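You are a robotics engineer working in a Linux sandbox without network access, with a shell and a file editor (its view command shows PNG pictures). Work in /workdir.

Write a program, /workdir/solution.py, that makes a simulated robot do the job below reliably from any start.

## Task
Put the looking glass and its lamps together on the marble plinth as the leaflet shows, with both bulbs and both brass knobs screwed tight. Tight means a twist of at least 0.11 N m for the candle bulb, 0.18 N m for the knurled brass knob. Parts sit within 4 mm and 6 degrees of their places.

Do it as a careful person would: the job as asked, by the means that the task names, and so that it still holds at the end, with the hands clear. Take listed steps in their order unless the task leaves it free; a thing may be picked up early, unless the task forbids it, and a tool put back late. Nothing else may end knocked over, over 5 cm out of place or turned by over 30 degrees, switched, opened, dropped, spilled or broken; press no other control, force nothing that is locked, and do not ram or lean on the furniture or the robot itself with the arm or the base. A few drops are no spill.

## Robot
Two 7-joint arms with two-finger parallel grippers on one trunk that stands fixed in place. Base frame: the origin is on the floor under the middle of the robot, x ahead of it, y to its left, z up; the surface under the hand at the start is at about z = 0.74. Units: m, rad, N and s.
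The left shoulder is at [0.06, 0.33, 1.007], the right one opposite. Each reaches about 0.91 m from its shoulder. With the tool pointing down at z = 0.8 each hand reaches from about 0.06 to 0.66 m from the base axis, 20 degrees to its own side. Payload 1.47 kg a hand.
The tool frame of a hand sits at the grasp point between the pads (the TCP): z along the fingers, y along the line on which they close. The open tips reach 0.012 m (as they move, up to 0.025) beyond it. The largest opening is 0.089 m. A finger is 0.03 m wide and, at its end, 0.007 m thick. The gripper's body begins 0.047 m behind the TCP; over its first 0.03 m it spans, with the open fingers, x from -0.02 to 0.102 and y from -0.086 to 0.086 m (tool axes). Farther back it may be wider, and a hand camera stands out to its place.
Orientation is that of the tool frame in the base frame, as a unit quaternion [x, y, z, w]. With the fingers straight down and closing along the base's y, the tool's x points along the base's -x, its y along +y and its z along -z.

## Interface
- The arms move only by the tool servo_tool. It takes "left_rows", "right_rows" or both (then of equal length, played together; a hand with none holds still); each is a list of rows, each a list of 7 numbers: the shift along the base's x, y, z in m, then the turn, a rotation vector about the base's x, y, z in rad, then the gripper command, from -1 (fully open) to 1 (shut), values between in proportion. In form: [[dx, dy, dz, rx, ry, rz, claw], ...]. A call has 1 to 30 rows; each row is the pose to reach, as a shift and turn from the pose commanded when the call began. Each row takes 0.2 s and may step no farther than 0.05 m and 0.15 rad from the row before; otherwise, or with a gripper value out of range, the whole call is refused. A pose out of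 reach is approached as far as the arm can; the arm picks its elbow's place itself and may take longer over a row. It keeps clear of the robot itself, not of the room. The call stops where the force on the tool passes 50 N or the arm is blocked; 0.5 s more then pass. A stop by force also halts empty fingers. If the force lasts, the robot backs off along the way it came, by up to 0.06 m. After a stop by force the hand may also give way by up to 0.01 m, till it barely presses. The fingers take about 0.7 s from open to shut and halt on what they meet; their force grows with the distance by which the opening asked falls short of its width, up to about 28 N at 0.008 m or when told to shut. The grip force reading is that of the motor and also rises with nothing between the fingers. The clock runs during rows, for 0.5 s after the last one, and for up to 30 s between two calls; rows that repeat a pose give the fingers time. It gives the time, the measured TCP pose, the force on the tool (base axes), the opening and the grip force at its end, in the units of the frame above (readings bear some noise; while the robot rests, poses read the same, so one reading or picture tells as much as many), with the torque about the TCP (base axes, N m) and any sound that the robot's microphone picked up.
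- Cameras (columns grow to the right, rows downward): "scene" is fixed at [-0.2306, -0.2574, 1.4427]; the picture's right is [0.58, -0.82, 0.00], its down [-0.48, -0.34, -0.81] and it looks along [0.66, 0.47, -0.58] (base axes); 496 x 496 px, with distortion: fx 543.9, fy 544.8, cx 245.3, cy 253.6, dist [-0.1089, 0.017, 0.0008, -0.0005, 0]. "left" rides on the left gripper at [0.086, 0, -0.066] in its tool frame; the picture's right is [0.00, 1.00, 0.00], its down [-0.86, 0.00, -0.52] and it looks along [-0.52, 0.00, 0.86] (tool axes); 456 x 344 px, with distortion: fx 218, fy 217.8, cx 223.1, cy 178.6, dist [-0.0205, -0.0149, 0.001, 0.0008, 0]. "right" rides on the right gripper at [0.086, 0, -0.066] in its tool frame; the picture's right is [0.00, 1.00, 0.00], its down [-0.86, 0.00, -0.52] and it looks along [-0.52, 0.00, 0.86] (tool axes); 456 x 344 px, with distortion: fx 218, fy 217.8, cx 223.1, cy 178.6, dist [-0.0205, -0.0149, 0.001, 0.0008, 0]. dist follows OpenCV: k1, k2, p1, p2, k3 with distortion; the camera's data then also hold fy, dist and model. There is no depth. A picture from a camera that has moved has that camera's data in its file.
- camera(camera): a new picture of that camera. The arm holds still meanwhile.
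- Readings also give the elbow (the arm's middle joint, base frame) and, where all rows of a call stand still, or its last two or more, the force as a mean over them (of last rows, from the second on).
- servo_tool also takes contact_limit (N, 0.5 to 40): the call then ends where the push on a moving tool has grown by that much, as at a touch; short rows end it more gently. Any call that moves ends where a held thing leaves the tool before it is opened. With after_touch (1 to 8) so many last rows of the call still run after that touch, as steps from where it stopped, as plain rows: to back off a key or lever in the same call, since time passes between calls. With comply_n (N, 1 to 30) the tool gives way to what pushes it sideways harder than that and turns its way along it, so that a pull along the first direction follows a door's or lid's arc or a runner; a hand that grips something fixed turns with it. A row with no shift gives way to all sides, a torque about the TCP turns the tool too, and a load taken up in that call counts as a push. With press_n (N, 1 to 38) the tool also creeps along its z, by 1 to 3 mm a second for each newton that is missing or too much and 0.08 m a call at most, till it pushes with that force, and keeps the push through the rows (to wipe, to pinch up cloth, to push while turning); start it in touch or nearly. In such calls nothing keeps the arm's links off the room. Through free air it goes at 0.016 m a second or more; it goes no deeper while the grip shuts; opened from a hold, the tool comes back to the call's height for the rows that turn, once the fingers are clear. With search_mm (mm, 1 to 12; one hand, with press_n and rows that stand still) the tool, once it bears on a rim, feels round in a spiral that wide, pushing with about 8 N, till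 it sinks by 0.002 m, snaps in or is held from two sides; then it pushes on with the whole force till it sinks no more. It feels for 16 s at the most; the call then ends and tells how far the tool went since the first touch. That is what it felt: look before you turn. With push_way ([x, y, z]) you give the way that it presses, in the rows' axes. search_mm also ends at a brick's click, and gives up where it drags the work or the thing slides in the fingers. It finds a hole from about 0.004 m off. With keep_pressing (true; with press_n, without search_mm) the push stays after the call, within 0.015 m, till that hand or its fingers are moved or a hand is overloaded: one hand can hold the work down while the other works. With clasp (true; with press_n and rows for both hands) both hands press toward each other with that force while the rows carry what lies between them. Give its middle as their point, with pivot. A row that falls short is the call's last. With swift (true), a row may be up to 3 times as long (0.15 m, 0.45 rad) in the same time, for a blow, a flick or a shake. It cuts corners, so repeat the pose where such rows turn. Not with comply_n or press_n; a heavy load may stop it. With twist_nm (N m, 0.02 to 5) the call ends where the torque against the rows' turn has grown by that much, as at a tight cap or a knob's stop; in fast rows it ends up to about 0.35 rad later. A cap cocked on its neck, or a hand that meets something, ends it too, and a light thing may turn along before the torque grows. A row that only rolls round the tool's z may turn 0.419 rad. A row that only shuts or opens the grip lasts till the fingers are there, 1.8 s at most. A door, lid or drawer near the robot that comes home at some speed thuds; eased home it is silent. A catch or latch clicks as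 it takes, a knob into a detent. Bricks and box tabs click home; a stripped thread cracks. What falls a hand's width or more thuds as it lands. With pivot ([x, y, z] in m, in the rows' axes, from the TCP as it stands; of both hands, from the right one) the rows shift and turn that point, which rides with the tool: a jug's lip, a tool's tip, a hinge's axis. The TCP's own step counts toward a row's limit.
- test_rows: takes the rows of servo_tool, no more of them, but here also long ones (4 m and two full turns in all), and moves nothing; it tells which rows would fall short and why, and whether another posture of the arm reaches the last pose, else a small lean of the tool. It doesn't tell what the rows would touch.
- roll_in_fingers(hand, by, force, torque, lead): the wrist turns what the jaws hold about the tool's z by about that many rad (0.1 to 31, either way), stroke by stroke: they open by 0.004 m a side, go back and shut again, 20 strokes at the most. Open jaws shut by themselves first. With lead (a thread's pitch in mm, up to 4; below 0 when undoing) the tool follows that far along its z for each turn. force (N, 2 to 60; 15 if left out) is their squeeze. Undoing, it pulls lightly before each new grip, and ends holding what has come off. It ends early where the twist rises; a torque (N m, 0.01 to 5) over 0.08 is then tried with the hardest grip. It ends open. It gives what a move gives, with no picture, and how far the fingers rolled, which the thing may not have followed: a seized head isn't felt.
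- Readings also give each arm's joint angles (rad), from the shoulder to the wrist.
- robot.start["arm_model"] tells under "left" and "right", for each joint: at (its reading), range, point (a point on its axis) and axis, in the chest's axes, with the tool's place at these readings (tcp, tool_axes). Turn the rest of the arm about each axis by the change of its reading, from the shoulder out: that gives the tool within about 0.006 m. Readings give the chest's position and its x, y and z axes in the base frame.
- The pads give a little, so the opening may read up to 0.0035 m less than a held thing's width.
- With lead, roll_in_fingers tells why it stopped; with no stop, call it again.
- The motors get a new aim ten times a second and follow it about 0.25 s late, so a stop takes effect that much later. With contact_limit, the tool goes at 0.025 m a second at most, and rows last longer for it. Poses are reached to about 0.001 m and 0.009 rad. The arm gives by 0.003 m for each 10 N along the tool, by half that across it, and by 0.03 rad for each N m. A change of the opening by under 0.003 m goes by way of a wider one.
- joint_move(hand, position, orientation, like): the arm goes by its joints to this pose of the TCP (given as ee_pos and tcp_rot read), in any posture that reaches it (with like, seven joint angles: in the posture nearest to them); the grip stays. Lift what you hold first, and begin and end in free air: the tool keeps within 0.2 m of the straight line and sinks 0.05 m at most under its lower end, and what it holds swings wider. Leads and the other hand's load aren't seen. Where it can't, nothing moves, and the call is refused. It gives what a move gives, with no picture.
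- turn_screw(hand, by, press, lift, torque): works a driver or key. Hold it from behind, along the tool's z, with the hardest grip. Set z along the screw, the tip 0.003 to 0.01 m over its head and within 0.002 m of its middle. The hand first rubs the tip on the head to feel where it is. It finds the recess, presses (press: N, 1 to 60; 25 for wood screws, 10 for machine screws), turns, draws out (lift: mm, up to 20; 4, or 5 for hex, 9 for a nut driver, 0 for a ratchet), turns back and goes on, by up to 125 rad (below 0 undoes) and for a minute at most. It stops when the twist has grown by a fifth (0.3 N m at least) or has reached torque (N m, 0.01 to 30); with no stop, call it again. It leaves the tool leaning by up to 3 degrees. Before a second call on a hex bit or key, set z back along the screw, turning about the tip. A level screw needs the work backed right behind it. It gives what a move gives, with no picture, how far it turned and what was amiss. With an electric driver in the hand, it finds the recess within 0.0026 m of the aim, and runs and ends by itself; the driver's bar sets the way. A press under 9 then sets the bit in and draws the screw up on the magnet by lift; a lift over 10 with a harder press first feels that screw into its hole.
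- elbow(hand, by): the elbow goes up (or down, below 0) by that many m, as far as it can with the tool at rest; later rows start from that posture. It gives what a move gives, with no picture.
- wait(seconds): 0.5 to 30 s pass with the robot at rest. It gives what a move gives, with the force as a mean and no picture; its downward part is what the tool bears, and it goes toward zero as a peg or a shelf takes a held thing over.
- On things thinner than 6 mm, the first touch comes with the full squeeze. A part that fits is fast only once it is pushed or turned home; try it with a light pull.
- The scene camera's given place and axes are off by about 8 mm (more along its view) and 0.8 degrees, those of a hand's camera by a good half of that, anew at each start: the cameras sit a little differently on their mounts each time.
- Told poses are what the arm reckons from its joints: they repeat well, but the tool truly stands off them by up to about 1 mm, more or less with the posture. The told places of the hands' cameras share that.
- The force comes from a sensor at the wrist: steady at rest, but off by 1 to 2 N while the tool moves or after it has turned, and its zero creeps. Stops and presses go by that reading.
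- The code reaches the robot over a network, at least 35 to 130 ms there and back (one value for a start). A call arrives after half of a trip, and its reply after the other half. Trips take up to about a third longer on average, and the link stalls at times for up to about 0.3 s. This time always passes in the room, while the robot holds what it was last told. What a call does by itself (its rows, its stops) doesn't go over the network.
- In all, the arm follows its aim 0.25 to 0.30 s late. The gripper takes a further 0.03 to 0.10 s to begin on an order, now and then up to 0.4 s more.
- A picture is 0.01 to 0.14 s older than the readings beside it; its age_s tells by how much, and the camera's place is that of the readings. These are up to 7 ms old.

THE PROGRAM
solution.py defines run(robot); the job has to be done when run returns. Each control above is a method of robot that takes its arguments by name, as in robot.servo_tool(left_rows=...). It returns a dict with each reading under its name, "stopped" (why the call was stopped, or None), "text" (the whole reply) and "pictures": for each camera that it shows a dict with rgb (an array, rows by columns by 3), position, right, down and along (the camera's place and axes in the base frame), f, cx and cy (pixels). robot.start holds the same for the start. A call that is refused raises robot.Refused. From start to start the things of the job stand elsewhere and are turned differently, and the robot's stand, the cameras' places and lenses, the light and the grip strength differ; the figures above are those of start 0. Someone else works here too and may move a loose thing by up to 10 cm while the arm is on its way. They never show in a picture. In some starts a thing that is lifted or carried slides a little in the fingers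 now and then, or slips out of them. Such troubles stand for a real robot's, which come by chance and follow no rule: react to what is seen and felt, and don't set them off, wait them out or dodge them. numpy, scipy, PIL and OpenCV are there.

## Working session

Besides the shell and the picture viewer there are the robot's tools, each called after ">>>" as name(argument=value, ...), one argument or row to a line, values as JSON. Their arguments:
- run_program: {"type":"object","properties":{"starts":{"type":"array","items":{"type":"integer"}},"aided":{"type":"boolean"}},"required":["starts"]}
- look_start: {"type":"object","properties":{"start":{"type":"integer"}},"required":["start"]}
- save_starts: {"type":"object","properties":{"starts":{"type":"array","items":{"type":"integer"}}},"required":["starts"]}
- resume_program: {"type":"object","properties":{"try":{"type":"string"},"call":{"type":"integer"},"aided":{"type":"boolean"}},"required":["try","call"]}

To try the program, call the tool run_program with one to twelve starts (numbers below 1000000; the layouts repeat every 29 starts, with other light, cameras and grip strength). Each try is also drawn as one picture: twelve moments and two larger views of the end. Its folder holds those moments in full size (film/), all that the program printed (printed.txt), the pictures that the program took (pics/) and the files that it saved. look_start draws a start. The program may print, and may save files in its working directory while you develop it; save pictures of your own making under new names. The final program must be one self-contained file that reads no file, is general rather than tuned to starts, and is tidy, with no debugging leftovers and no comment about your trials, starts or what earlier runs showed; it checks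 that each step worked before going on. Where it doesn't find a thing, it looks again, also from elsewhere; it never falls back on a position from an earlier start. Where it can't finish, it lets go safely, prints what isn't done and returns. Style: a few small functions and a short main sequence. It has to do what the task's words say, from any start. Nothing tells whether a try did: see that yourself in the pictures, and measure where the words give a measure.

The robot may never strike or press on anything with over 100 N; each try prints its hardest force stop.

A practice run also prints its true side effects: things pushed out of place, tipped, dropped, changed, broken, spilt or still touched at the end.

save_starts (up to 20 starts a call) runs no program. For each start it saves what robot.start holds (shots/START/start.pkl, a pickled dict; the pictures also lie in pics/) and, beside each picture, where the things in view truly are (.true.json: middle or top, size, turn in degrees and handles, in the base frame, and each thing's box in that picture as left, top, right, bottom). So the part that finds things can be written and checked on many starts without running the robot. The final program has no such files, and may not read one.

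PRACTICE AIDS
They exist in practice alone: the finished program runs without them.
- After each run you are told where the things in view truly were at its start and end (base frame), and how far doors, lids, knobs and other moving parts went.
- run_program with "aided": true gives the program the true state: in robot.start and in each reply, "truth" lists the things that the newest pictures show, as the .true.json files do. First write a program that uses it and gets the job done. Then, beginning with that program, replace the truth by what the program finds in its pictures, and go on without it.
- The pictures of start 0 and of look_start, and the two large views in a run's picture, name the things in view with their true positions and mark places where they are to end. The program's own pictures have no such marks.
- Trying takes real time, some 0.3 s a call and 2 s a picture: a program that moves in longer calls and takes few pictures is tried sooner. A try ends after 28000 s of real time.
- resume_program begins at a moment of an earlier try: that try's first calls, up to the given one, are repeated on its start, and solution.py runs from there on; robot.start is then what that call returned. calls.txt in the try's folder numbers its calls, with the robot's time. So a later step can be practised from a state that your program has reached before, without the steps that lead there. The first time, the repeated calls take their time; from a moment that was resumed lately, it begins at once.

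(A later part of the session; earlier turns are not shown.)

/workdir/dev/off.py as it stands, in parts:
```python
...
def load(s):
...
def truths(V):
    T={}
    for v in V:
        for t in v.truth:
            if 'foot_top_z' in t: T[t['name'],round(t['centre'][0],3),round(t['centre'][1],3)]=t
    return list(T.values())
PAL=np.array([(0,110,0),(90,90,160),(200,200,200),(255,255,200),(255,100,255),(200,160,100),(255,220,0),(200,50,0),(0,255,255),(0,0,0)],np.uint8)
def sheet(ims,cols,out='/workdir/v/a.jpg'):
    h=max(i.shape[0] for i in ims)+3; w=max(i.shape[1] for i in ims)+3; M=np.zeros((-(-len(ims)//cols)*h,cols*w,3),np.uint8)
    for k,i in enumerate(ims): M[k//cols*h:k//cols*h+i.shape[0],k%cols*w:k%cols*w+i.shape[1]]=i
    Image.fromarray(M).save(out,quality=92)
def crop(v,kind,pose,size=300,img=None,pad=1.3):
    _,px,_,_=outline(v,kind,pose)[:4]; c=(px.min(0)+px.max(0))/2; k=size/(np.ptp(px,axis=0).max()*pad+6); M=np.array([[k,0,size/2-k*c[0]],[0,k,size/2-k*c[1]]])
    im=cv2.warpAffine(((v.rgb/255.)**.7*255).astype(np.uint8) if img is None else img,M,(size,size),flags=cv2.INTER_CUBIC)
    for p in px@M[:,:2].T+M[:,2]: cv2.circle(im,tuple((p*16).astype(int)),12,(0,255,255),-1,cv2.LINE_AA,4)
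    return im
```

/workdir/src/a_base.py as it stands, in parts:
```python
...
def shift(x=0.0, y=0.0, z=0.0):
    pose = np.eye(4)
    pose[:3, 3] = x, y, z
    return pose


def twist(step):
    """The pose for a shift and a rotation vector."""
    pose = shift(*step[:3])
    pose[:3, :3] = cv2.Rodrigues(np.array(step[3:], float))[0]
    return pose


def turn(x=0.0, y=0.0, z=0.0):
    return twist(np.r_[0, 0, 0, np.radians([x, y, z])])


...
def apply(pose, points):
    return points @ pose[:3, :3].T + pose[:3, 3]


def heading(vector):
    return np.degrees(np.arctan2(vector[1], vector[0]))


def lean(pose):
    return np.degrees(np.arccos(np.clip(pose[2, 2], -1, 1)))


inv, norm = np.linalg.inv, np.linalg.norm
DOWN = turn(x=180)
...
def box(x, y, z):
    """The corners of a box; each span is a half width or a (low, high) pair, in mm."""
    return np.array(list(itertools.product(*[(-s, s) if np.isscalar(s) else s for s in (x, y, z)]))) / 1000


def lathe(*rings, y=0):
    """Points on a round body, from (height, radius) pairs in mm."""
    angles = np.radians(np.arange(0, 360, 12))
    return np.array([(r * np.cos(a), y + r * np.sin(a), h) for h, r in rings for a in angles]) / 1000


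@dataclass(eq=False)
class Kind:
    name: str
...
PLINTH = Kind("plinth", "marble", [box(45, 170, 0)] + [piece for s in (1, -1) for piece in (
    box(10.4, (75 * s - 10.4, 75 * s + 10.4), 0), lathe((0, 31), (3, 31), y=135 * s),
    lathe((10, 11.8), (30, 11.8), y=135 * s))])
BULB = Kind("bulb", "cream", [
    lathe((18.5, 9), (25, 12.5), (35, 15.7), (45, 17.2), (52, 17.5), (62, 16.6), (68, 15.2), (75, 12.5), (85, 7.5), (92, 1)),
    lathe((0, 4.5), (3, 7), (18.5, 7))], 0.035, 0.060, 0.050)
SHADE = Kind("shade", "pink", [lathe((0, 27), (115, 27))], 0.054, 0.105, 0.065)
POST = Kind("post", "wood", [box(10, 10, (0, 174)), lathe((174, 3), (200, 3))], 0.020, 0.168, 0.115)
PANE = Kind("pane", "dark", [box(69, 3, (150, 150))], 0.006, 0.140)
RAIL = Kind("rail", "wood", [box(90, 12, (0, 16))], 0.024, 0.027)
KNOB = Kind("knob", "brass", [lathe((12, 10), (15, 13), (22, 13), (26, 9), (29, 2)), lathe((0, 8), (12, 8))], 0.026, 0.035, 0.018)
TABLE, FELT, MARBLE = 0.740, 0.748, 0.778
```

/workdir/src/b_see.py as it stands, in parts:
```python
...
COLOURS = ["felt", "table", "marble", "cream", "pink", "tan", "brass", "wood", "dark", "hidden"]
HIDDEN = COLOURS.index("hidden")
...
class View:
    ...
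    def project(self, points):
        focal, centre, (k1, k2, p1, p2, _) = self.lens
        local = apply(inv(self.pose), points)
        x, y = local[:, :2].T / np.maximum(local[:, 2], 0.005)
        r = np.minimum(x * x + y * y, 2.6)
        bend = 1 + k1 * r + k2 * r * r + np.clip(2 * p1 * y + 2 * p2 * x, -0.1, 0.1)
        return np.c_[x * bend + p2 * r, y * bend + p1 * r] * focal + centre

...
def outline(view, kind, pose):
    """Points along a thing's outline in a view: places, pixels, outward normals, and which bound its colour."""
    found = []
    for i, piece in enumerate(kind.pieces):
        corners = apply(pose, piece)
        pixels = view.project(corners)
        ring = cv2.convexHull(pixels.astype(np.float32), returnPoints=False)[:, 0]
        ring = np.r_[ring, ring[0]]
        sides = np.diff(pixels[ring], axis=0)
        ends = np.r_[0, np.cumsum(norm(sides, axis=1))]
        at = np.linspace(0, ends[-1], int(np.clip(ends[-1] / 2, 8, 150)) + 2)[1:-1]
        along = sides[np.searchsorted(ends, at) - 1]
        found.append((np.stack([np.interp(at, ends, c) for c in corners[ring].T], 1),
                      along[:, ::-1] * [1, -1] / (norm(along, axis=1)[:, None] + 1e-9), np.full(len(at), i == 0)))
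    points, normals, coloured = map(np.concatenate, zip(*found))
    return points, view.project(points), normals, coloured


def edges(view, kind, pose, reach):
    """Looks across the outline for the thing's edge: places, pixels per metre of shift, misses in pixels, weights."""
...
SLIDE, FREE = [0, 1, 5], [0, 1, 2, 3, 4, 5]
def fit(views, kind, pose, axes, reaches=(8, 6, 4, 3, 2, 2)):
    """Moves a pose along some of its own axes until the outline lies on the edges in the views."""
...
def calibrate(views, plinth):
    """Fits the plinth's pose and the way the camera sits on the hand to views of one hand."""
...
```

View /workdir/v/a.jpg

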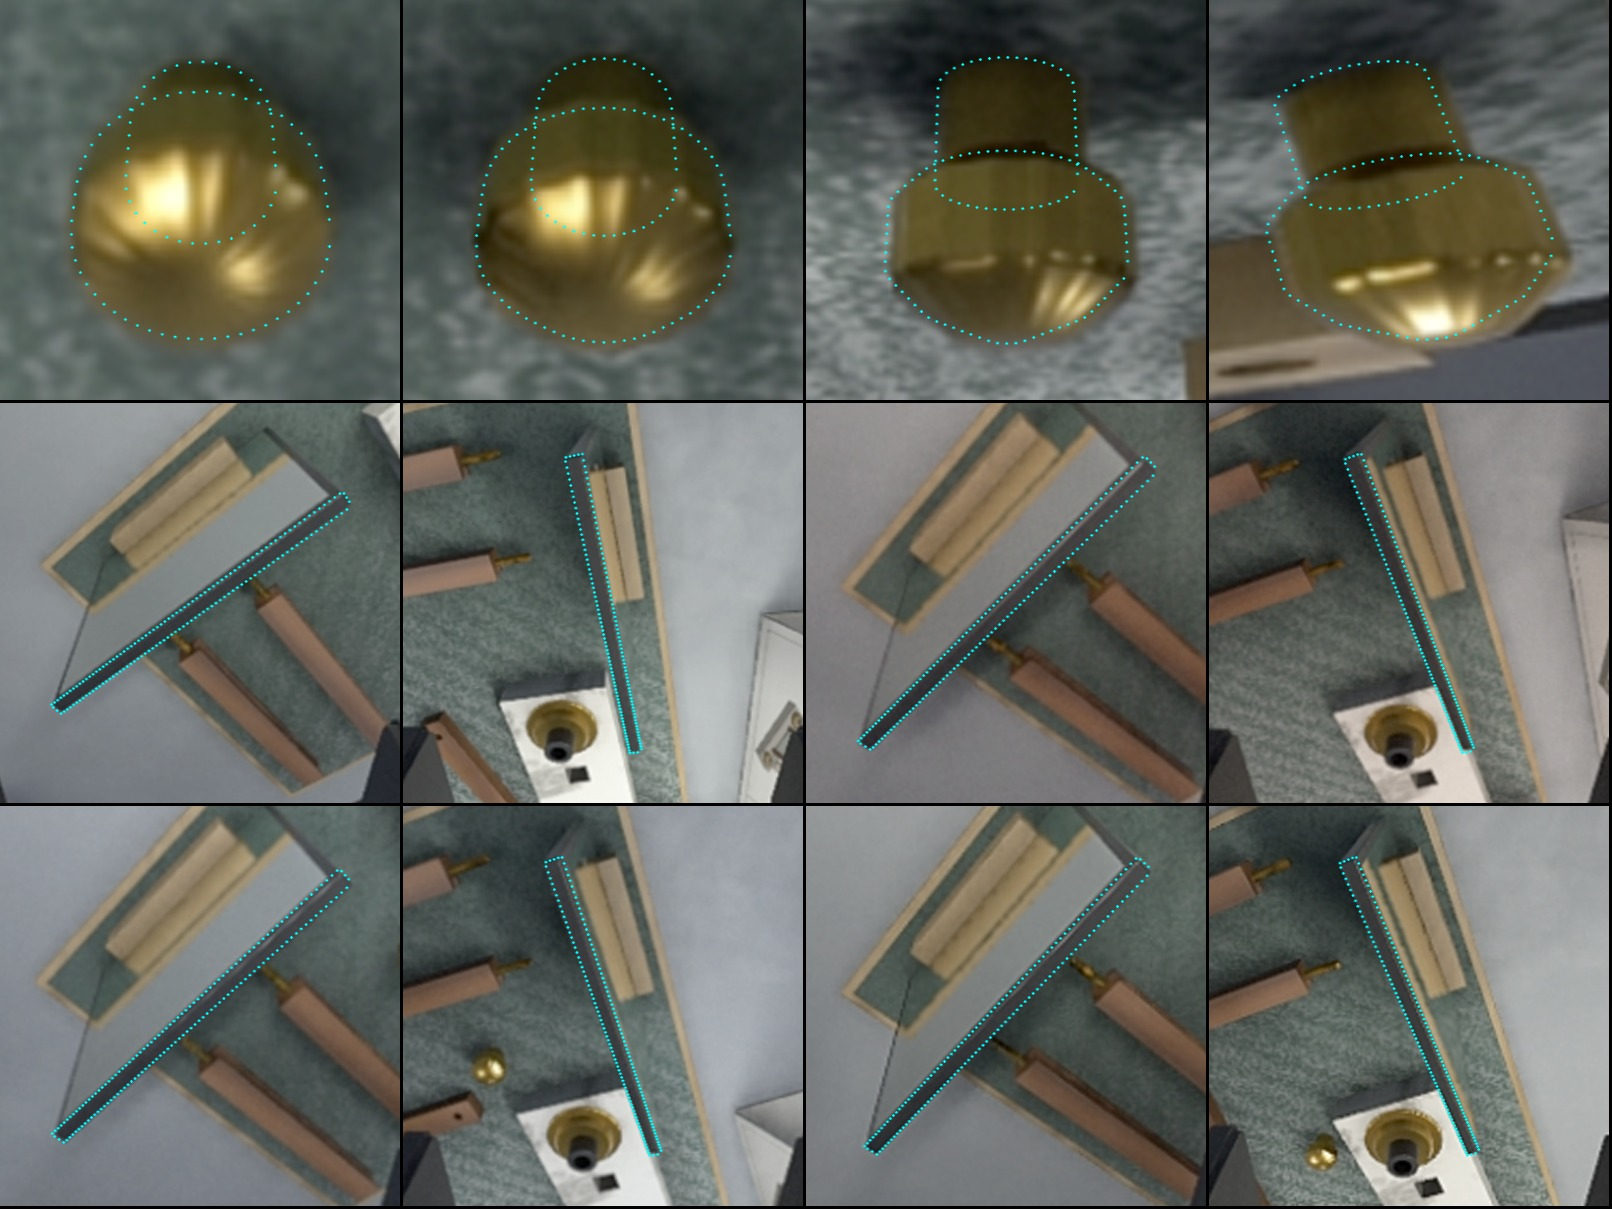

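```bash
cd /workdir && python - <<'E'
import re
s=open('src/a_base.py').read()
s=s.replace('[box(69, 3, (150, 150))], 0.006','[box(69, 3.2, (150, 150)), box(69, 3, (0, 150))], 0.006')
s=s.replace('[lathe((12, 10), (15, 13), (22, 13), (26, 9), (29, 2)), lathe((0, 8), (12, 8))]','[lathe((12, 10), (14.5, 13), (23, 13), (27.5, 7), (29.3, 1)), lathe((0, 8.2), (12, 8.2))]')
open('src/a_base.py','w').write(s)
s=open('src/b_see.py').read()
s=s.replace('''    return points, view.project(points), normals, coloured
''','''    pixels = view.project(points)
    outside = (pixels @ normals[coloured].T - (pixels * normals)[coloured].sum(1)).max(1) > 1
    keep = coloured | outside | (kind is PLINTH)
    return points[keep], pixels[keep], normals[keep], coloured[keep]
''')
open('src/b_see.py','w').write(s)
E
cat > src/c_find.py <<'E'


def likeness(views, kind, pose):
    """From 0 to 1: how much of the outline lies on an edge, and how much within it has the right colour."""
    body = apply(pose, kind.pieces[0])
    hits, owns = [np.zeros(1)], [np.zeros(1)]
    for view in views:
        _, rates, misses, weights = edges(view, kind, pose, 3)
        hits.append((np.minimum(weights * 6, 1) * np.exp(-(misses / (0.7 + norm(rates, axis=1) / 2000)) ** 2))[weights > 0])
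        points, _, _, coloured = outline(view, kind, pose)
        labels = view.labels(view.project(0.6 * points[coloured] + 0.4 * body.mean(0)))
        owns.append(labels[labels != HIDDEN] == COLOURS.index(kind.colour))
    return np.concatenate(hits).mean() * min(1, np.concatenate(owns).mean() / 0.6)


CELL = 0.006


def votes(views, low, high):
    """A grid over the table between two corners, and for each colour the share of views that show it at each cell."""
    grid = np.moveaxis(np.mgrid[low[0]:high[0]:CELL, low[1]:high[1]:CELL, 0.754:1.02:0.008], 0, -1)
    labels = np.array([v.labels(v.project(grid.reshape(-1, 3))).reshape(grid.shape[:3]) for v in views])
    seen = np.maximum((labels != HIDDEN).sum(0), 2.5).astype(np.float32)
    return grid, {colour: (labels == i).sum(0, np.float32) / seen for i, colour in enumerate(COLOURS)}


def rests(kind, yaws):
    """The ways in which a thing may stand or lie on the felt, its middle over the origin."""
    ways = [turn(z=yaw) for yaw in (yaws if kind in (PLINTH, POST, PANE, RAIL) else [0])]
    if kind in (BULB, SHADE, POST, KNOB):
        ways += [turn(z=yaw) @ turn(y=90) for yaw in yaws]
    if kind is RAIL:
        ways += [turn(z=yaw) @ turn(x=90) for yaw in yaws]
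    if kind is KNOB:
        ways.append(DOWN)
    floor = MARBLE if kind is PLINTH else FELT
    return [shift(*-apply(way, kind.pieces[0]).mean(0)[:2], floor - apply(way, np.vstack(kind.pieces))[:, 2].min()) @ way for way in ways]


def blobs(grid, shares, kind):
    """Yields, best first, the places and yaws at which a patch of the thing's colour has its footprint."""
    best, yaws = np.zeros((2, *grid.shape[:2]))
    for yaw in range(0, 180, 6 if kind in (PLINTH, PANE) else 12):
        for rest in rests(kind, [yaw]):
            body = apply(rest, kind.pieces[0])
            levels = abs(grid[0, 0, :, 2] - body[:, 2].mean()) < 0.005 + np.ptp(body[:, 2]) / 3
            inside = cv2.fillConvexPoly(np.zeros((71, 71)), cv2.convexHull((body[:, :2] / CELL + 35.5).astype(np.int32)), 1)
            around = cv2.dilate(inside, np.ones((7, 7))) - cv2.dilate(inside, np.ones((3, 3)))
            match = cv2.filter2D(shares[kind.colour][..., levels].mean(2), -1, (inside / inside.sum() - around / around.sum()).T)
            yaws[match > best] = yaw
            best = np.maximum(best, match)
    while best.max() > 0.2:
        at = np.unravel_index(best.argmax(), best.shape)
        yield grid[at][0, :2], yaws[at]
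        best[norm(grid[..., 0, :2] - grid[at][0, :2], axis=2) < 0.035] = 0


def best_pose(views, kind, place, yaw):
    """The best of the thing's possible poses near a place, with its likeness."""
    yaws = yaw + np.arange(0, 360, {KNOB: 45, BULB: 180, POST: 180}.get(kind, 360))
    views = sorted(views, key=lambda v: norm(v.pose[:2, 3] - place) + (v.labels(v.project(np.array([[*place, MARBLE]]))) == HIDDEN))[:6]
    poses = [fit(views, kind, shift(*place) @ rest, [0, 1, 2], (8, 6, 4)) for rest in rests(kind, yaws)]
    poses = [fit(views, kind, pose, FREE, (6, 4, 3, 2, 2)) for pose in poses]
    return max(((likeness(views, kind, pose), pose) for pose in poses), key=lambda found: found[0])
E
cat > dev/t3.py <<'E'
from off import *
KINDS=[BULB,SHADE,POST,PANE,RAIL,KNOB]
def mid(kind,pose):
    P=np.vstack(kind.pieces); return apply(pose,(P.min(0)+P.max(0))/2)
for s in map(int,sys.argv[1:]):
    A,V=load(s); T=truths(V); b=[t for t in T if 'board' in t['name']][0]['centre']; t0=time.time()
    S=[v for v in V if v.tag=='survey']; L=[v for v in S if v.arm.side=='left']
    xy,yaw=next(blobs(*votes(L,(.15,-.2),(.9,.7)),PLINTH)); o=[f'{s} plinth {(xy-b[:2]-[.06,0])*1000} {yaw}']
    p=calibrate([v for v in V if v.arm.side=='left' and v.tag in('plinth','survey')],shift(*xy,MARBLE)@turn(z=yaw))
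    calibrate([v for v in V if v.arm.side=='right' and v.tag in('plinth','survey')],p)
    g,sh=votes(S,(.15,-.5),(.9,.7))
    for k in KINDS:
        o.append('|'+k.name)
        for xy,yaw in itertools.islice(blobs(g,sh,k),4):
            sc,pose=best_pose(S,k,xy,yaw); c=mid(k,pose); t=min((t for t in T if t['name'].endswith(k.name)),key=lambda t:norm(t['centre']-c)); e=norm(t['centre']-c)*1000
            o.append(f"{sc:.2f}:{e:.0f}mm,{lean(pose):.0f}/{t['tilt']}" if e<15 else f'({sc:.2f})')
    print(*o,f'{time.time()-t0:.0f}s',flush=True)
E
export OMP_NUM_THREADS=1; python dev/t3.py 0 1 2 3 4 5 > /tmp/a & python dev/t3.py 6 7 8 9 10 11 >/tmp/b; wait; cat /tmp/a /tmp/b
```

```text
0 plinth [-3.  2.] 0.0 |bulb (0.27) 0.77:2mm,0/0 0.53:5mm,4/0 (0.31) |shade 0.61:2mm,1/0 0.62:1mm,0/0 (0.22) (0.35) |post (0.72) (0.85) 0.78:1mm,90/90 (0.62) |pane (0.35) (0.29) (0.36) (0.37) |rail (0.85) 0.76:1mm,8/0 (0.69) (0.72) |knob 0.54:1mm,12/0 0.60:1mm,2/0 (0.42) (0.45) 10s
1 plinth [-5.  0.] 0.0 |bulb 0.77:1mm,1/0 0.75:1mm,1/0 (0.33) (0.29) |shade 0.67:1mm,0/0 0.51:3mm,1/0 0.66:1mm,0/0 (0.20) |post 0.76:2mm,90/90 0.76:2mm,91/90 (0.58) (0.61) |pane (0.46) (0.39) (0.47) (0.33) |rail (0.65) (0.70) 0.71:1mm,2/0 (0.64) |knob 0.48:6mm,71/0 0.76:1mm,66/73 (0.34) (0.38) 10s
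2 plinth [ 1. -6.] 0.0 |bulb 0.66:1mm,1/0 0.61:2mm,0/0 (0.33) (0.27) |shade 0.63:0mm,0/0 0.50:3mm,2/0 (0.31) (0.19) |post (0.66) 0.72:2mm,90/90 0.73:1mm,90/90 (0.70) |pane (0.48) (0.49) (0.35) (0.39) |rail (0.59) 0.71:1mm,7/0 (0.71) (0.72) |knob 0.54:7mm,111/0 0.61:1mm,10/0 (0.35) (0.36) 11s
3 plinth [-9. -2.] 0.0 |bulb 0.74:2mm,0/0 (0.40) (0.31) (0.33) |shade 0.71:1mm,89/90 0.62:1mm,0/0 (0.39) (0.36) |post (0.57) 0.75:3mm,91/90 0.80:2mm,90/90 (0.58) |pane (0.32) (0.33) (0.38) (0.35) |rail 0.74:1mm,0/0 (0.74) (0.69) (0.58) |knob 0.59:4mm,56/0 0.53:1mm,3/0 (0.38) (0.39) 9s
4 plinth [-5.  0.] 0.0 |bulb 0.84:2mm,1/0 0.77:2mm,1/0 (0.36) (0.35) |shade 0.68:1mm,0/0 0.75:2mm,0/0 0.77:2mm,0/0 (0.13) |post 0.78:1mm,90/90 (0.64) 0.72:1mm,90/90 (0.75) |pane (0.43) (0.41) (0.41) (0.32) |rail (0.63) 0.76:1mm,2/0 (0.70) (0.50) |knob 0.74:1mm,5/0 0.57:0mm,12/0 (0.37) (0.41) 14s
5 plinth [1. 4.] 0.0 |bulb 0.70:3mm,1/0 (0.32) (0.26) (0.38) |shade 0.62:2mm,1/0 0.61:1mm,0/0 (0.20) (0.17) |post 0.80:2mm,90/90 0.74:3mm,90/90 (0.71) (0.71) |pane (0.46) (0.40) (0.40) (0.50) |rail (0.75) (0.69) 0.81:2mm,4/0 (0.64) |knob 0.65:2mm,7/0 0.73:2mm,8/0 (0.34) (0.40) 9s
6 plinth [-3.  8.] 0.0 |bulb 0.85:2mm,1/0 (0.54) (0.31) (0.35) |shade 0.75:1mm,88/90 0.76:2mm,1/0 (0.45) (0.40) |post (0.72) (0.78) 0.75:2mm,90/90 (0.64) |pane (0.41) (0.50) (0.48) (0.39) |rail (0.75) (0.68) 0.76:1mm,14/0 (0.61) |knob 0.60:2mm,6/0 0.72:1mm,112/111 (0.44) (0.43) 9s
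7 plinth [-3.  0.] 0.0 |bulb 0.74:2mm,1/0 (0.25) 0.68:2mm,1/0 (0.23) |shade 0.73:1mm,0/0 0.61:1mm,0/0 (0.22) 0.36:8mm,10/0 |post (0.73) 0.71:1mm,90/90 0.69:2mm,90/90 (0.40) |pane (0.46) (0.41) (0.39) (0.38) |rail (0.63) (0.73) 0.75:1mm,6/0 (0.55) |knob 0.67:1mm,6/0 (0.39) (0.42) (0.43) 9s
8 plinth [1. 6.] 0.0 |bulb 0.59:1mm,1/0 (0.32) 0.57:2mm,1/0 (0.16) |shade 0.62:1mm,0/0 0.44:2mm,1/0 (0.18) (0.17) |post (0.81) 0.66:2mm,90/90 0.71:1mm,90/90 (0.70) |pane (0.41) (0.36) (0.43) (0.38) |rail (0.65) (0.63) 0.85:1mm,9/0 (0.47) |knob 0.57:7mm,123/0 0.55:1mm,16/0 (0.38) (0.40) 10s
9 plinth [-3.  2.] 0.0 |bulb 0.74:1mm,2/0 (0.25) 0.50:2mm,2/0 (0.31) |shade 0.77:1mm,90/90 0.79:1mm,1/0 (0.44) (0.47) |post (0.76) 0.79:3mm,90/90 0.79:1mm,90/90 (0.51) |pane (0.26) (0.37) (0.27) (0.41) |rail 0.78:2mm,5/0 (0.79) (0.71) (0.62) |knob 0.65:2mm,7/0 0.69:2mm,1/0 (0.39) (0.45) 10s
10 plinth [-3.  0.] 0.0 |bulb 0.78:1mm,1/0 0.67:1mm,2/0 (0.23) (0.27) |shade 0.75:1mm,0/0 0.69:1mm,1/0 (0.20) 0.29:14mm,14/0 |post (0.66) 0.70:2mm,91/90 0.75:1mm,90/90 (0.50) |pane (0.36) (0.38) (0.40) (0.37) |rail (0.65) 0.69:4mm,13/0 (0.72) (0.57) |knob 0.79:1mm,8/0 0.63:1mm,4/0 (0.39) (0.46) 10s
11 plinth [ 1. -2.] 0.0 |bulb 0.65:1mm,1/0 0.72:3mm,1/0 (0.36) (0.20) |shade 0.58:1mm,1/0 0.69:2mm,0/0 0.67:2mm,0/0 (0.19) |post (0.75) (0.73) 0.74:2mm,90/90 0.79:1mm,90/90 |pane (0.44) (0.36) (0.39) (0.49) |rail (0.77) (0.69) 0.79:2mm,69/0 (0.77) |knob 0.63:1mm,19/0 0.68:1mm,7/0 (0.37) (0.34) 9s
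```

```bash
cd /workdir && cat > dev/t2.py <<'E'
from off import *
ims=[]
for s in (0,3,5,7,9):
    A,V=load(s); T=truths(V); b=[t for t in T if 'board' in t['name']][0]['centre']; calibrate([v for v in V if v.arm.side=='left' and v.tag in('plinth',)],shift(b[0]+.06,b[1],MARBLE))
    p=shift(b[0]+.13,b[1]+.285,FELT)@turn(z=90)
    for v in [V[0],V[1],V[2],V[5]]: ims+=[crop(v,PANE,p,190,dots=False),crop(v,PANE,p,190,PAL[v.label],dots=False)]
sheet(ims,8)
E
sed -i 's/img=None,pad=1.3)/img=None,pad=1.3,dots=True)/; s/for p in px@M\[:,:2\].T+M\[:,2\]:/for p in (px@M[:,:2].T+M[:,2])[:9999*dots]:/' dev/off.py; python dev/t2.py
```

```text
(no output)
```

View /workdir/v/a.jpg

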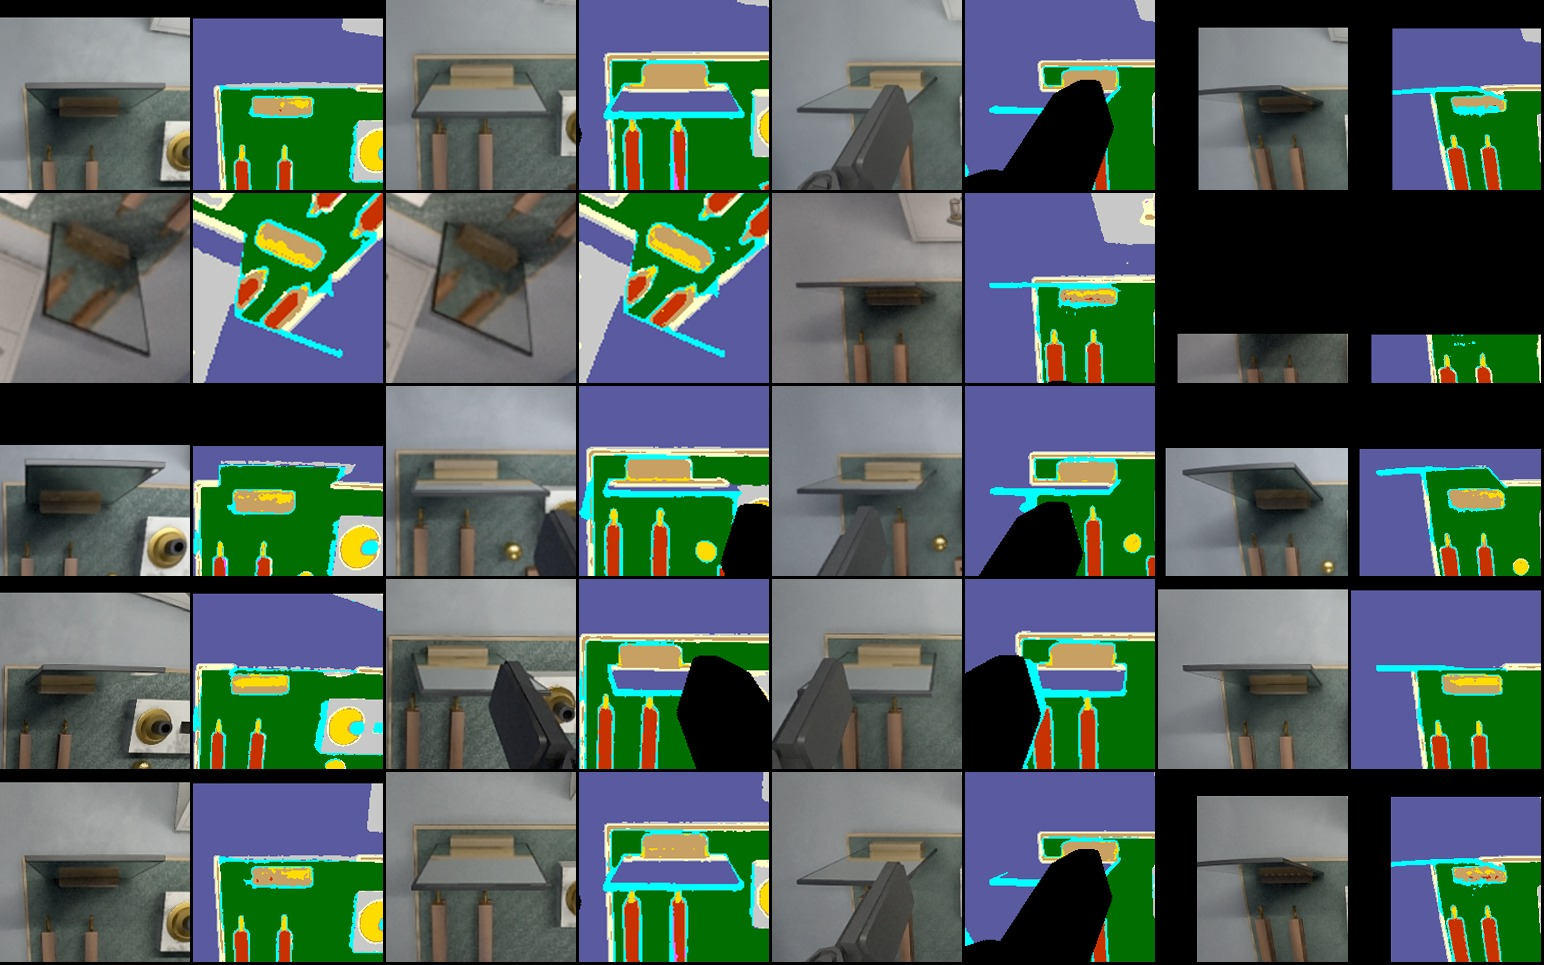

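```bash
cd /workdir && python - <<'E'
s=open('src/a_base.py').read()
s=s[:s.index('@dataclass(eq=False)\nclass Kind')]+'''GREEN, GREY, WHITE, CREAM, PINK, TAN, BRASS, WOOD, DARK = (1 << i for i in range(9))
TABLE, FELT, MARBLE = 0.740, 0.748, 0.778


@dataclass(eq=False)
class Kind:
    name: str
    colours: list       # of each piece; 0 where only its edges tell
    pieces: list        # convex, the main one first
    width: float = 0    # between the fingers
    hold: float = 0     # height of the TCP over the foot when it is held from above
    waist: float = 0    # height of the pads when it is held from the side


PLINTH = Kind("plinth", [WHITE] + [0, 0, 0] * 2, [box(45, 170, 0)] + [piece for s in (1, -1) for piece in (
    box(10.4, (75 * s - 10.4, 75 * s + 10.4), 0), lathe((0, 31), (3, 31), y=135 * s),
    lathe((10, 11.8), (30, 11.8), y=135 * s))])
BULB = Kind("bulb", [CREAM | WHITE, 0], [
    lathe((18.5, 9), (25, 12.5), (35, 15.7), (45, 17.2), (52, 17.5), (62, 16.6), (68, 15.2), (75, 12.5), (85, 7.5), (92, 1)),
    lathe((0, 4.5), (3, 7), (18.5, 7))], 0.035, 0.060, 0.050)
SHADE = Kind("shade", [PINK], [lathe((0, 27), (115, 27))], 0.054, 0.105, 0.065)
POST = Kind("post", [WOOD, BRASS | TAN], [box(10, 10, (0, 174)), lathe((174, 3), (200, 3))], 0.020, 0.168, 0.115)
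PANE = Kind("pane", [DARK, 0], [box(69, 3.2, (150, 150)), box(69, 3, (0, 150))], 0.006, 0.140)
STAND = Kind("stand", [TAN | BRASS], [box(45, 18, (0, 24))])
RAIL = Kind("rail", [WOOD], [box(90, 12, (0, 16))], 0.024, 0.027)
KNOB = Kind("knob", [BRASS, BRASS], [lathe((12, 10), (14.5, 13), (23, 13), (27.5, 7), (29.3, 1)),
                                     lathe((0, 8.2), (12, 8.2))], 0.026, 0.035, 0.018)
'''
open('src/a_base.py','w').write(s)
E
cat > src/b_see.py <<'E'


def hand_pieces(opening):
    """The fingers, knuckles, body and camera of a hand, in its tool frame."""
    half = opening * 500
    tip = 25 - 13 * (half / 44.5) ** 3
    finger = np.r_[box(15, (half, half + 7), (tip, tip)), box(15, (half, half + 14), (tip - 46, tip - 8))]
    knuckle = np.r_[box(15, (half, half + 20), (tip - 42, tip - 42)), box(20, (0, half + 45), (-80, -47))]
    return [finger, finger * [1, -1, 1], knuckle, knuckle * [1, -1, 1],
            box(40, 55, (-280, -80)), box((-70, -40), 20, (-150, -100)), box((40, 105), 20, (-100, -47))]


# ---------------------------------------------------------------- seeing

# Colours with their log(red / green) and log(blue / green), against white.
COLOURS, TINTS = map(np.array, zip(
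    (GREEN, (-0.175, -0.03)), (GREY, (-0.05, 0.06)), (WHITE, (0, 0)), (CREAM, (0, -0.06)), (CREAM, (0.02, -0.12)),
    (PINK, (0.06, 0.02)), (PINK, (0.16, -0.02)), (TAN, (0.12, -0.22)), (TAN, (0.19, -0.33)), (BRASS, (0.04, -0.25)),
    (BRASS, (0.12, -0.45)), (BRASS, (0.2, -0.8)), (WOOD, (0.26, -0.16)), (WOOD, (0.37, -0.36))))


def nearest_tint(tints):
    return (tints @ TINTS.T - (TINTS ** 2).sum(1) / 2).argmax(-1)


def white_point(tints):
    """A camera's colour cast: roughly from the felt, then from felt, table and marble together."""
    white = np.median(tints[tints[:, 0] < np.percentile(tints[:, 0], 12)], 0) - TINTS[0]
    for _ in range(6):
        index = nearest_tint(tints - white)
        white = np.mean([np.median(tints[index == i], 0) - TINTS[i] for i in range(3) if (index == i).any()], 0)
    return white


class View:
    """A picture of a hand camera, with the colour of each pixel (0 where the fingers hide it)."""

    def __init__(self, arm, picture):
        self.arm, self.tool = arm, arm.pose
        self.lens = np.array([picture["f"], picture["fy"]]), np.array([picture["cx"], picture["cy"]]), picture["dist"]
        rgb = picture["rgb"].astype(np.float32)
        self.image = np.sqrt(cv2.GaussianBlur(rgb, (0, 0), 0.6))
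        logs = np.log(cv2.GaussianBlur(rgb, (0, 0), 1) + 4)
        tints = logs[..., ::2] - logs[..., 1:2]
        if arm.white is None:
            arm.white = white_point(tints[logs[..., 1] > 3.6])
        dark = logs.max(2) < np.median(logs[..., 1]) - 0.1
        self.colours = (COLOURS[nearest_tint(tints - arm.white)] + DARK * dark).astype(np.uint16)
        for piece in hand_pieces(arm.opening)[:4]:
            hull = cv2.convexHull(self.project(apply(self.tool, piece)).astype(np.int32))
            cv2.polylines(cv2.fillConvexPoly(self.colours, hull, 0), [hull], True, 0, 5)
        self.colours[[0, -1]] = self.colours[:, [0, -1]] = 0

    @property
    def pose(self):
        return self.tool @ self.arm.mount

    def project(self, points):
        focal, centre, (k1, k2, p1, p2, _) = self.lens
        local = apply(inv(self.pose), points)
        x, y = local[:, :2].T / np.maximum(local[:, 2], 0.005)
        r = np.minimum(x * x + y * y, 2.6)
        bend = 1 + k1 * r + k2 * r * r + np.clip(2 * p1 * y + 2 * p2 * x, -0.1, 0.1)
        return np.c_[x * bend + p2 * r, y * bend + p1 * r] * focal + centre

    def colours_at(self, pixels):
        at = np.clip(pixels + 0.5, 0, np.array(self.colours.shape[::-1]) - 1).astype(int)
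        return self.colours[at[..., 1], at[..., 0]]


def outline(view, kind, pose):
    """Points along a thing's outline in a view: their places, pixels, outward normals and pieces."""
    found = []
    for i, piece in enumerate(kind.pieces):
        corners = apply(pose, piece)
        pixels = view.project(corners)
        ring = cv2.convexHull(pixels.astype(np.float32), returnPoints=False)[:, 0]
        ring = np.r_[ring, ring[0]]
        sides = np.diff(pixels[ring], axis=0)
        ends = np.r_[0, np.cumsum(norm(sides, axis=1))]
        at = np.linspace(0, ends[-1], int(np.clip(ends[-1] / 2, 8, 150)) + 2)[1:-1]
        along = sides[np.searchsorted(ends, at) - 1]
        found.append((np.stack([np.interp(at, ends, c) for c in corners[ring].T], 1),
                      along[:, ::-1] * [1, -1] / (norm(along, axis=1)[:, None] + 1e-9), np.full(len(at), i)))
    points, normals, pieces = map(np.concatenate, zip(*found))
    pixels, main = view.project(points), pieces == 0
    keep = main | (kind is PLINTH) | ((pixels @ normals[main].T - (pixels * normals)[main].sum(1)).max(1) > 1)
    return points[keep], pixels[keep], normals[keep], pieces[keep]


def edges(view, kind, pose, reach):
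    """Looks across the outline for the edge: places, pixels per metre of shift, misses in pixels, weights."""
    points, pixels, normals, pieces = outline(view, kind, pose)
    steps = np.arange(-reach - 2, reach + 2.1, 0.5)
    across = (pixels[:, None] + normals[:, None] * steps[:, None]).astype(np.float32)
    colours, wanted = view.colours_at(across), np.array(kind.colours)[pieces, None]
    own = colours & wanted > 0
    slope = norm(np.gradient(cv2.remap(view.image, across, None, cv2.INTER_CUBIC), axis=1), axis=2)
    peak = (slope >= np.roll(slope, 1, 1)) & (slope >= np.roll(slope, -1, 1))
    suits = np.where(wanted > 0, (0.2 + own[:, :-8]) * (1.3 - own[:, 8:]), 1)
    merit = (slope * peak * np.exp(-(steps / reach) ** 2))[:, 4:-4] * suits
    best = merit.argmax(1) + 4
    before, top, after = (slope[np.arange(len(best)), best + i] for i in (-1, 0, 1))
    misses = steps[best] + np.clip((after - before) / (8 * top - 4 * before - 4 * after + 1e-6), -0.25, 0.25)
    rates = np.stack([((view.project(points + d) - pixels) * normals).sum(1) * 1e4 for d in np.eye(3) / 1e4], 1)
    return points, rates, misses, np.clip(merit.max(1) / 0.4, 0.01, 1) * (colours > 0).all(1)


def solve(rows, misses, weights, scale, damping):
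    """Least squares that gives little weight to outliers."""
    step = np.zeros(rows.shape[1])
    for spread in (3 * scale, 2 * scale, scale, scale):
        weighted = rows.T * (weights / (1 + ((rows @ step - misses) / spread) ** 2))
        step = np.linalg.solve(weighted @ rows + np.diag(damping), weighted @ misses)
    return step


DAMPING = np.array([3e4, 3e4, 3e4, 30, 30, 30])
SLIDE, FREE = [0, 1, 5], [0, 1, 2, 3, 4, 5]


def fit(views, kind, pose, axes, reaches=(8, 6, 4, 3, 2, 2)):
    """Moves a pose along some of its own six axes until the outline lies on the edges in the views."""
    for reach in reaches:
        points, rates, misses, weights = map(np.concatenate, zip(*[edges(v, kind, pose, reach) for v in views]))
        rates = rates @ pose[:3, :3]
        rows = np.c_[rates, np.cross(apply(inv(pose), points), rates)]
        pose = pose @ twist(solve(rows[:, axes], misses, weights, reach / 4, DAMPING[axes]) @ np.eye(6)[axes])
    return pose


def calibrate(views, plinth):
    """Fits the plinth's pose and the way the camera sits on the hand to views of one hand."""
    for reach in (12, 10, 8, 6, 4, 3, 2, 2, 2):
        found = []
        for view in views:
            points, rates, misses, weights = edges(view, PLINTH, plinth, reach)
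            own, camera = (np.c_[rates @ p[:3, :3], np.cross(points - p[:3, 3], rates) @ p[:3, :3]] for p in (plinth, view.pose))
            found.append((np.c_[own[:, SLIDE], -camera], misses, weights))
        step = solve(*map(np.concatenate, zip(*found)), reach / 4, DAMPING[SLIDE + FREE])
        plinth = plinth @ twist([*step[:2], 0, 0, 0, step[2]])
        views[0].arm.mount = views[0].arm.mount @ twist(step[3:])
    return plinth
E
cat > src/c_find.py <<'E'


def likeness(views, kind, pose):
    """From 0 to 1: how much of the outline lies on an edge, with each piece's colour inside it and not outside."""
    sharp, bounded, pieces = [], [], []
    for view in views:
        _, rates, misses, weights = edges(view, kind, pose, 4)
        _, pixels, normals, piece = outline(view, kind, pose)
        slack = 0.7 + norm(rates, axis=1) / 2000
        inner, outer = (view.colours_at(pixels + normals * k * slack[:, None]) & np.array(kind.colours)[piece] > 0 for k in (-1.7, 3.5))
        seen = weights > 0
        sharp += list((np.minimum(2 * weights, 1) * np.exp(-(misses / slack) ** 2))[seen])
        bounded += list((inner & ~outer)[seen])
        pieces += list(piece[seen])
    shares = np.bincount(pieces + [9], bounded + [0]) / (np.bincount(pieces + [9]) + 2)
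    return sum(sharp) / (len(sharp) + 5) * min(1, shares[0] / 0.7) * (min(1, shares[1] / 0.3) if kind is POST else 1)


CELL = 0.006


def votes(views, low, high):
    """A grid of cells over the table between two corners, and the colour that each view shows at each."""
    grid = np.moveaxis(np.mgrid[low[0]:high[0]:CELL, low[1]:high[1]:CELL, 0.754:1.02:0.008], 0, -1)
    return grid, np.array([v.colours_at(v.project(grid.reshape(-1, 3))).reshape(grid.shape[:3]) for v in views])


def share(seen, colour):
    return (seen & colour > 0).sum(0) / np.maximum((seen > 0).sum(0), 2.5)


def rests(kind, yaws):
    """The ways in which a thing may stand or lie, its middle over the origin."""
    ways = [turn(z=yaw) for yaw in ([0] if kind in (BULB, SHADE, KNOB) else yaws)]
    if kind in (BULB, SHADE, POST, KNOB):
        ways += [turn(z=yaw) @ turn(y=90) for yaw in yaws]
    if kind is KNOB:
        ways.append(DOWN)
    floor = MARBLE if kind is PLINTH else (TABLE + FELT) / 2
    return [shift(*-apply(way, kind.pieces[0]).mean(0)[:2], floor - apply(way, np.vstack(kind.pieces))[:, 2].min()) @ way for way in ways]


def blobs(grid, seen, kind):
    """Yields, best first, the places and yaws at which a patch of the thing's colour has its footprint."""
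    best, yaws = np.zeros((2, *grid.shape[:2]))
    own = share(seen, kind.colours[0])
    for yaw in range(0, 180, 9):
        for rest in rests(kind, [yaw]):
            body = apply(rest, kind.pieces[0])
            levels = abs(grid[0, 0, :, 2] - body[:, 2].mean()) < 0.005 + np.ptp(body[:, 2]) / 4
            inside = cv2.fillConvexPoly(np.zeros((71, 71)), cv2.convexHull((body[:, :2] * 0.9 / CELL + 35.5).astype(np.int32)), 1)
            around = cv2.dilate(inside, np.ones((7, 7))) - cv2.dilate(inside, np.ones((3, 3)))
            match = cv2.filter2D(own[..., levels].mean(2), -1, (inside / inside.sum() - around / around.sum()).T)
            yaws[match > best] = yaw
            best = np.maximum(best, match)
    while best.max() > 0.2:
        at = np.unravel_index(best.argmax(), best.shape)
        yield grid[at][0, :2], yaws[at]
        best[norm(grid[..., 0, :2] - grid[at][0, :2], axis=2) < 0.035] = 0


def settle(views, kind, pose):
    """Fits a pose freely; a thing that is then nearly upright on the table or the felt stands there truly upright."""
    pose = fit(views, kind, pose, FREE, (6, 4, 3, 2))
    floor = min((TABLE, FELT), key=lambda z: abs(z - pose[2, 3]))
    if lean(pose) < (25 if kind in (KNOB, RAIL) else 5) and abs(floor - pose[2, 3]) < 0.006:
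        middle = kind.pieces[0].mean(0)
        pose = fit(views, kind, shift(*apply(pose, middle)[:2], floor) @ turn(z=heading(pose[:, 0])), SLIDE, (4, 3, 2, 2))
    return pose


def best_pose(views, kind, place, yaw):
    """The likeness and pose of the best way in which the thing may stand or lie near a place."""
    yaws = yaw + np.arange(0, 360, {KNOB: 60, BULB: 90, POST: 180}.get(kind, 360))
    views = sorted(views, key=lambda v: norm(v.pose[:3, 3] - [*place, FELT]) + (v.colours_at(v.project(np.array([[*place, MARBLE]]))) == 0))[:6]
    poses = [settle(views, kind, fit(views, kind, shift(*place) @ rest, [0, 1, 2, 5], (10, 7, 5))) for rest in rests(kind, yaws)]
    return max(((likeness(views, kind, pose), pose) for pose in poses), key=lambda found: found[0])
E
sed -i 's/blobs(g,sh,k),4/blobs(g,sh,STAND if k is PANE else k),4/' dev/t3.py
export OMP_NUM_THREADS=1; python dev/t3.py 0 1 2 3 4 5 > /tmp/a & python dev/t3.py 6 7 8 9 10 11 >/tmp/b; wait; cat /tmp/a /tmp/b
```

```text
0 plinth [ 3. 32.] 0.0 |bulb 0.49:4mm,0/0 0.74:2mm,0/0 (0.09) (0.18) |shade 0.53:8mm,0/0 0.59:8mm,0/0 0.29:11mm,10/0 (0.15) |post (0.03) 0.79:4mm,90/90 (0.12) 0.78:4mm,90/90 |pane (0.00) 0.36:2mm,0/0 (0.00) (0.04) |rail 0.62:3mm,0/0 (0.36) (0.28) (0.46) |knob 0.49:4mm,165/0 0.48:4mm,69/0 (0.25) (0.30) 10s
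1 plinth [-5. 30.] 0.0 |bulb 0.64:4mm,0/0 0.57:8mm,0/0 (0.14) (0.22) |shade 0.41:8mm,0/0 0.36:7mm,0/0 0.36:7mm,0/0 (0.10) |post (0.14) 0.49:9mm,91/90 0.68:11mm,91/90 (0.00) |pane (0.00) 0.26:5mm,0/0 (0.01) (0.03) |rail 0.34:12mm,0/0 (0.30) (0.28) (0.37) |knob 0.40:5mm,96/0 0.68:11mm,69/73 (0.17) (0.23) 11s
2 plinth [  1. -30.] 0.0 |bulb 0.30:5mm,6/0 0.45:9mm,6/0 (0.12) (0.16) |shade 0.21:10mm,0/0 0.36:7mm,0/0 (0.08) (0.13) |post 0.69:1mm,90/90 (0.14) (0.00) (0.00) |pane (0.01) 0.25:1mm,0/0 (0.02) (0.01) |rail 0.41:13mm,0/0 (0.57) (0.56) (0.56) |knob 0.37:9mm,71/0 0.39:8mm,156/0 (0.18) (0.17) 10s
3 plinth [279. 232.] 90.0 |bulb 0.30:14mm,93/95 (0.20) (0.17) (0.14) |shade (0.42) (0.08) (0.16) (0.09) |post (0.03) (0.20) (0.27) (0.11) |pane (0.01) (0.06) (0.01) (0.37) |rail 0.27:12mm,0/0 (0.30) (0.25) (0.18) |knob (0.10) (0.23) (0.25) 0.10:4mm,0/0 10s
4 plinth [ 1. 30.] 0.0 |bulb 0.48:8mm,6/0 0.44:7mm,0/0 (0.15) (0.12) |shade 0.27:7mm,0/0 0.46:10mm,0/0 (0.17) (0.03) |post (0.02) (0.00) (0.00) 0.48:3mm,90/90 |pane 0.22:1mm,0/0 (0.01) (0.04) (0.04) |rail (0.42) (0.40) (0.37) 0.53:9mm,18/0 |knob 0.44:11mm,166/0 0.60:1mm,0/0 (0.17) (0.21) 13s
5 plinth [ 1. 40.] 0.0 |bulb 0.43:12mm,69/95 (0.20) (0.44) (0.12) |shade 0.29:4mm,0/0 0.19:6mm,0/0 (0.08) (0.05) |post 0.77:1mm,90/90 (0.00) (0.00) (0.00) |pane (0.02) 0.22:1mm,0/0 (0.02) (0.00) |rail (0.41) (0.43) (0.37) (0.47) |knob 0.53:1mm,0/0 0.48:10mm,153/0 (0.15) (0.19) 13s
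6 plinth [-3. 38.] 0.0 |bulb 0.66:2mm,73/78 0.76:1mm,0/0 (0.10) (0.19) |shade 0.65:1mm,89/90 (0.28) 0.58:1mm,0/0 (0.28) |post (0.00) 0.72:4mm,89/90 0.73:4mm,90/90 (0.00) |pane (0.00) 0.27:8mm,0/0 (0.02) (0.03) |rail 0.59:1mm,0/0 (0.29) (0.29) 0.62:14mm,17/0 |knob 0.50:7mm,58/0 0.70:5mm,109/111 (0.30) (0.25) 12s
7 plinth [-3. 36.] 0.0 |bulb 0.67:1mm,0/0 (0.10) 0.65:1mm,0/0 (0.11) |shade 0.72:1mm,0/0 0.58:1mm,0/0 (0.12) (0.12) |post 0.64:0mm,90/90 0.67:1mm,90/90 (0.07) (0.00) |pane (0.00) 0.27:1mm,0/0 (0.08) (0.00) |rail 0.72:0mm,0/0 (0.29) (0.35) (0.29) |knob 0.66:1mm,0/0 (0.22) (0.26) 0.28:2mm,0/0 12s
8 plinth [  7. -24.] 0.0 |bulb 0.43:2mm,0/0 (0.10) 0.60:1mm,0/0 (0.14) |shade 0.39:8mm,0/0 0.52:1mm,0/0 (0.08) (0.02) |post (0.03) 0.67:4mm,90/90 0.50:4mm,91/90 (0.00) |pane 0.27:5mm,0/0 (0.02) (0.03) (0.04) |rail 0.59:3mm,0/0 (0.75) (0.75) (0.29) |knob 0.54:8mm,163/0 0.58:9mm,161/0 (0.18) (0.20) 10s
9 plinth [-3. 32.] 0.0 |bulb 0.76:0mm,0/0 0.64:1mm,0/0 (0.09) (0.16) |shade 0.72:2mm,90/90 (0.34) (0.30) 0.76:1mm,0/0 |post 0.74:3mm,90/90 (0.21) 0.82:2mm,90/90 (0.00) |pane (0.20) 0.38:2mm,0/0 (0.23) (0.05) |rail 0.75:1mm,0/0 (0.29) (0.42) (0.45) |knob 0.65:7mm,174/0 0.69:1mm,0/0 (0.24) (0.25) 11s
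10 plinth [ 3. 30.] 0.0 |bulb (0.54) (0.33) (0.22) (0.21) |shade (0.52) (0.37) (0.06) (0.11) |post (0.03) 0.69:1mm,91/90 (0.08) 0.42:2mm,90/90 |pane (0.04) 0.29:8mm,0/0 (0.02) (0.03) |rail 0.50:1mm,0/0 (0.37) (0.45) (0.49) |knob 0.45:13mm,154/0 (0.42) (0.27) (0.30) 10s
11 plinth [ 1. 28.] 0.0 |bulb 0.34:8mm,7/0 0.44:12mm,0/0 (0.11) (0.14) |shade 0.24:7mm,0/0 0.42:1mm,0/0 (0.08) (0.03) |post (0.06) 0.79:2mm,90/90 (0.00) (0.00) |pane (0.01) 0.36:1mm,0/0 (0.01) (0.05) |rail 0.65:0mm,0/0 (0.45) (0.43) (0.33) |knob (0.39) (0.39) (0.18) (0.19) 10s
```

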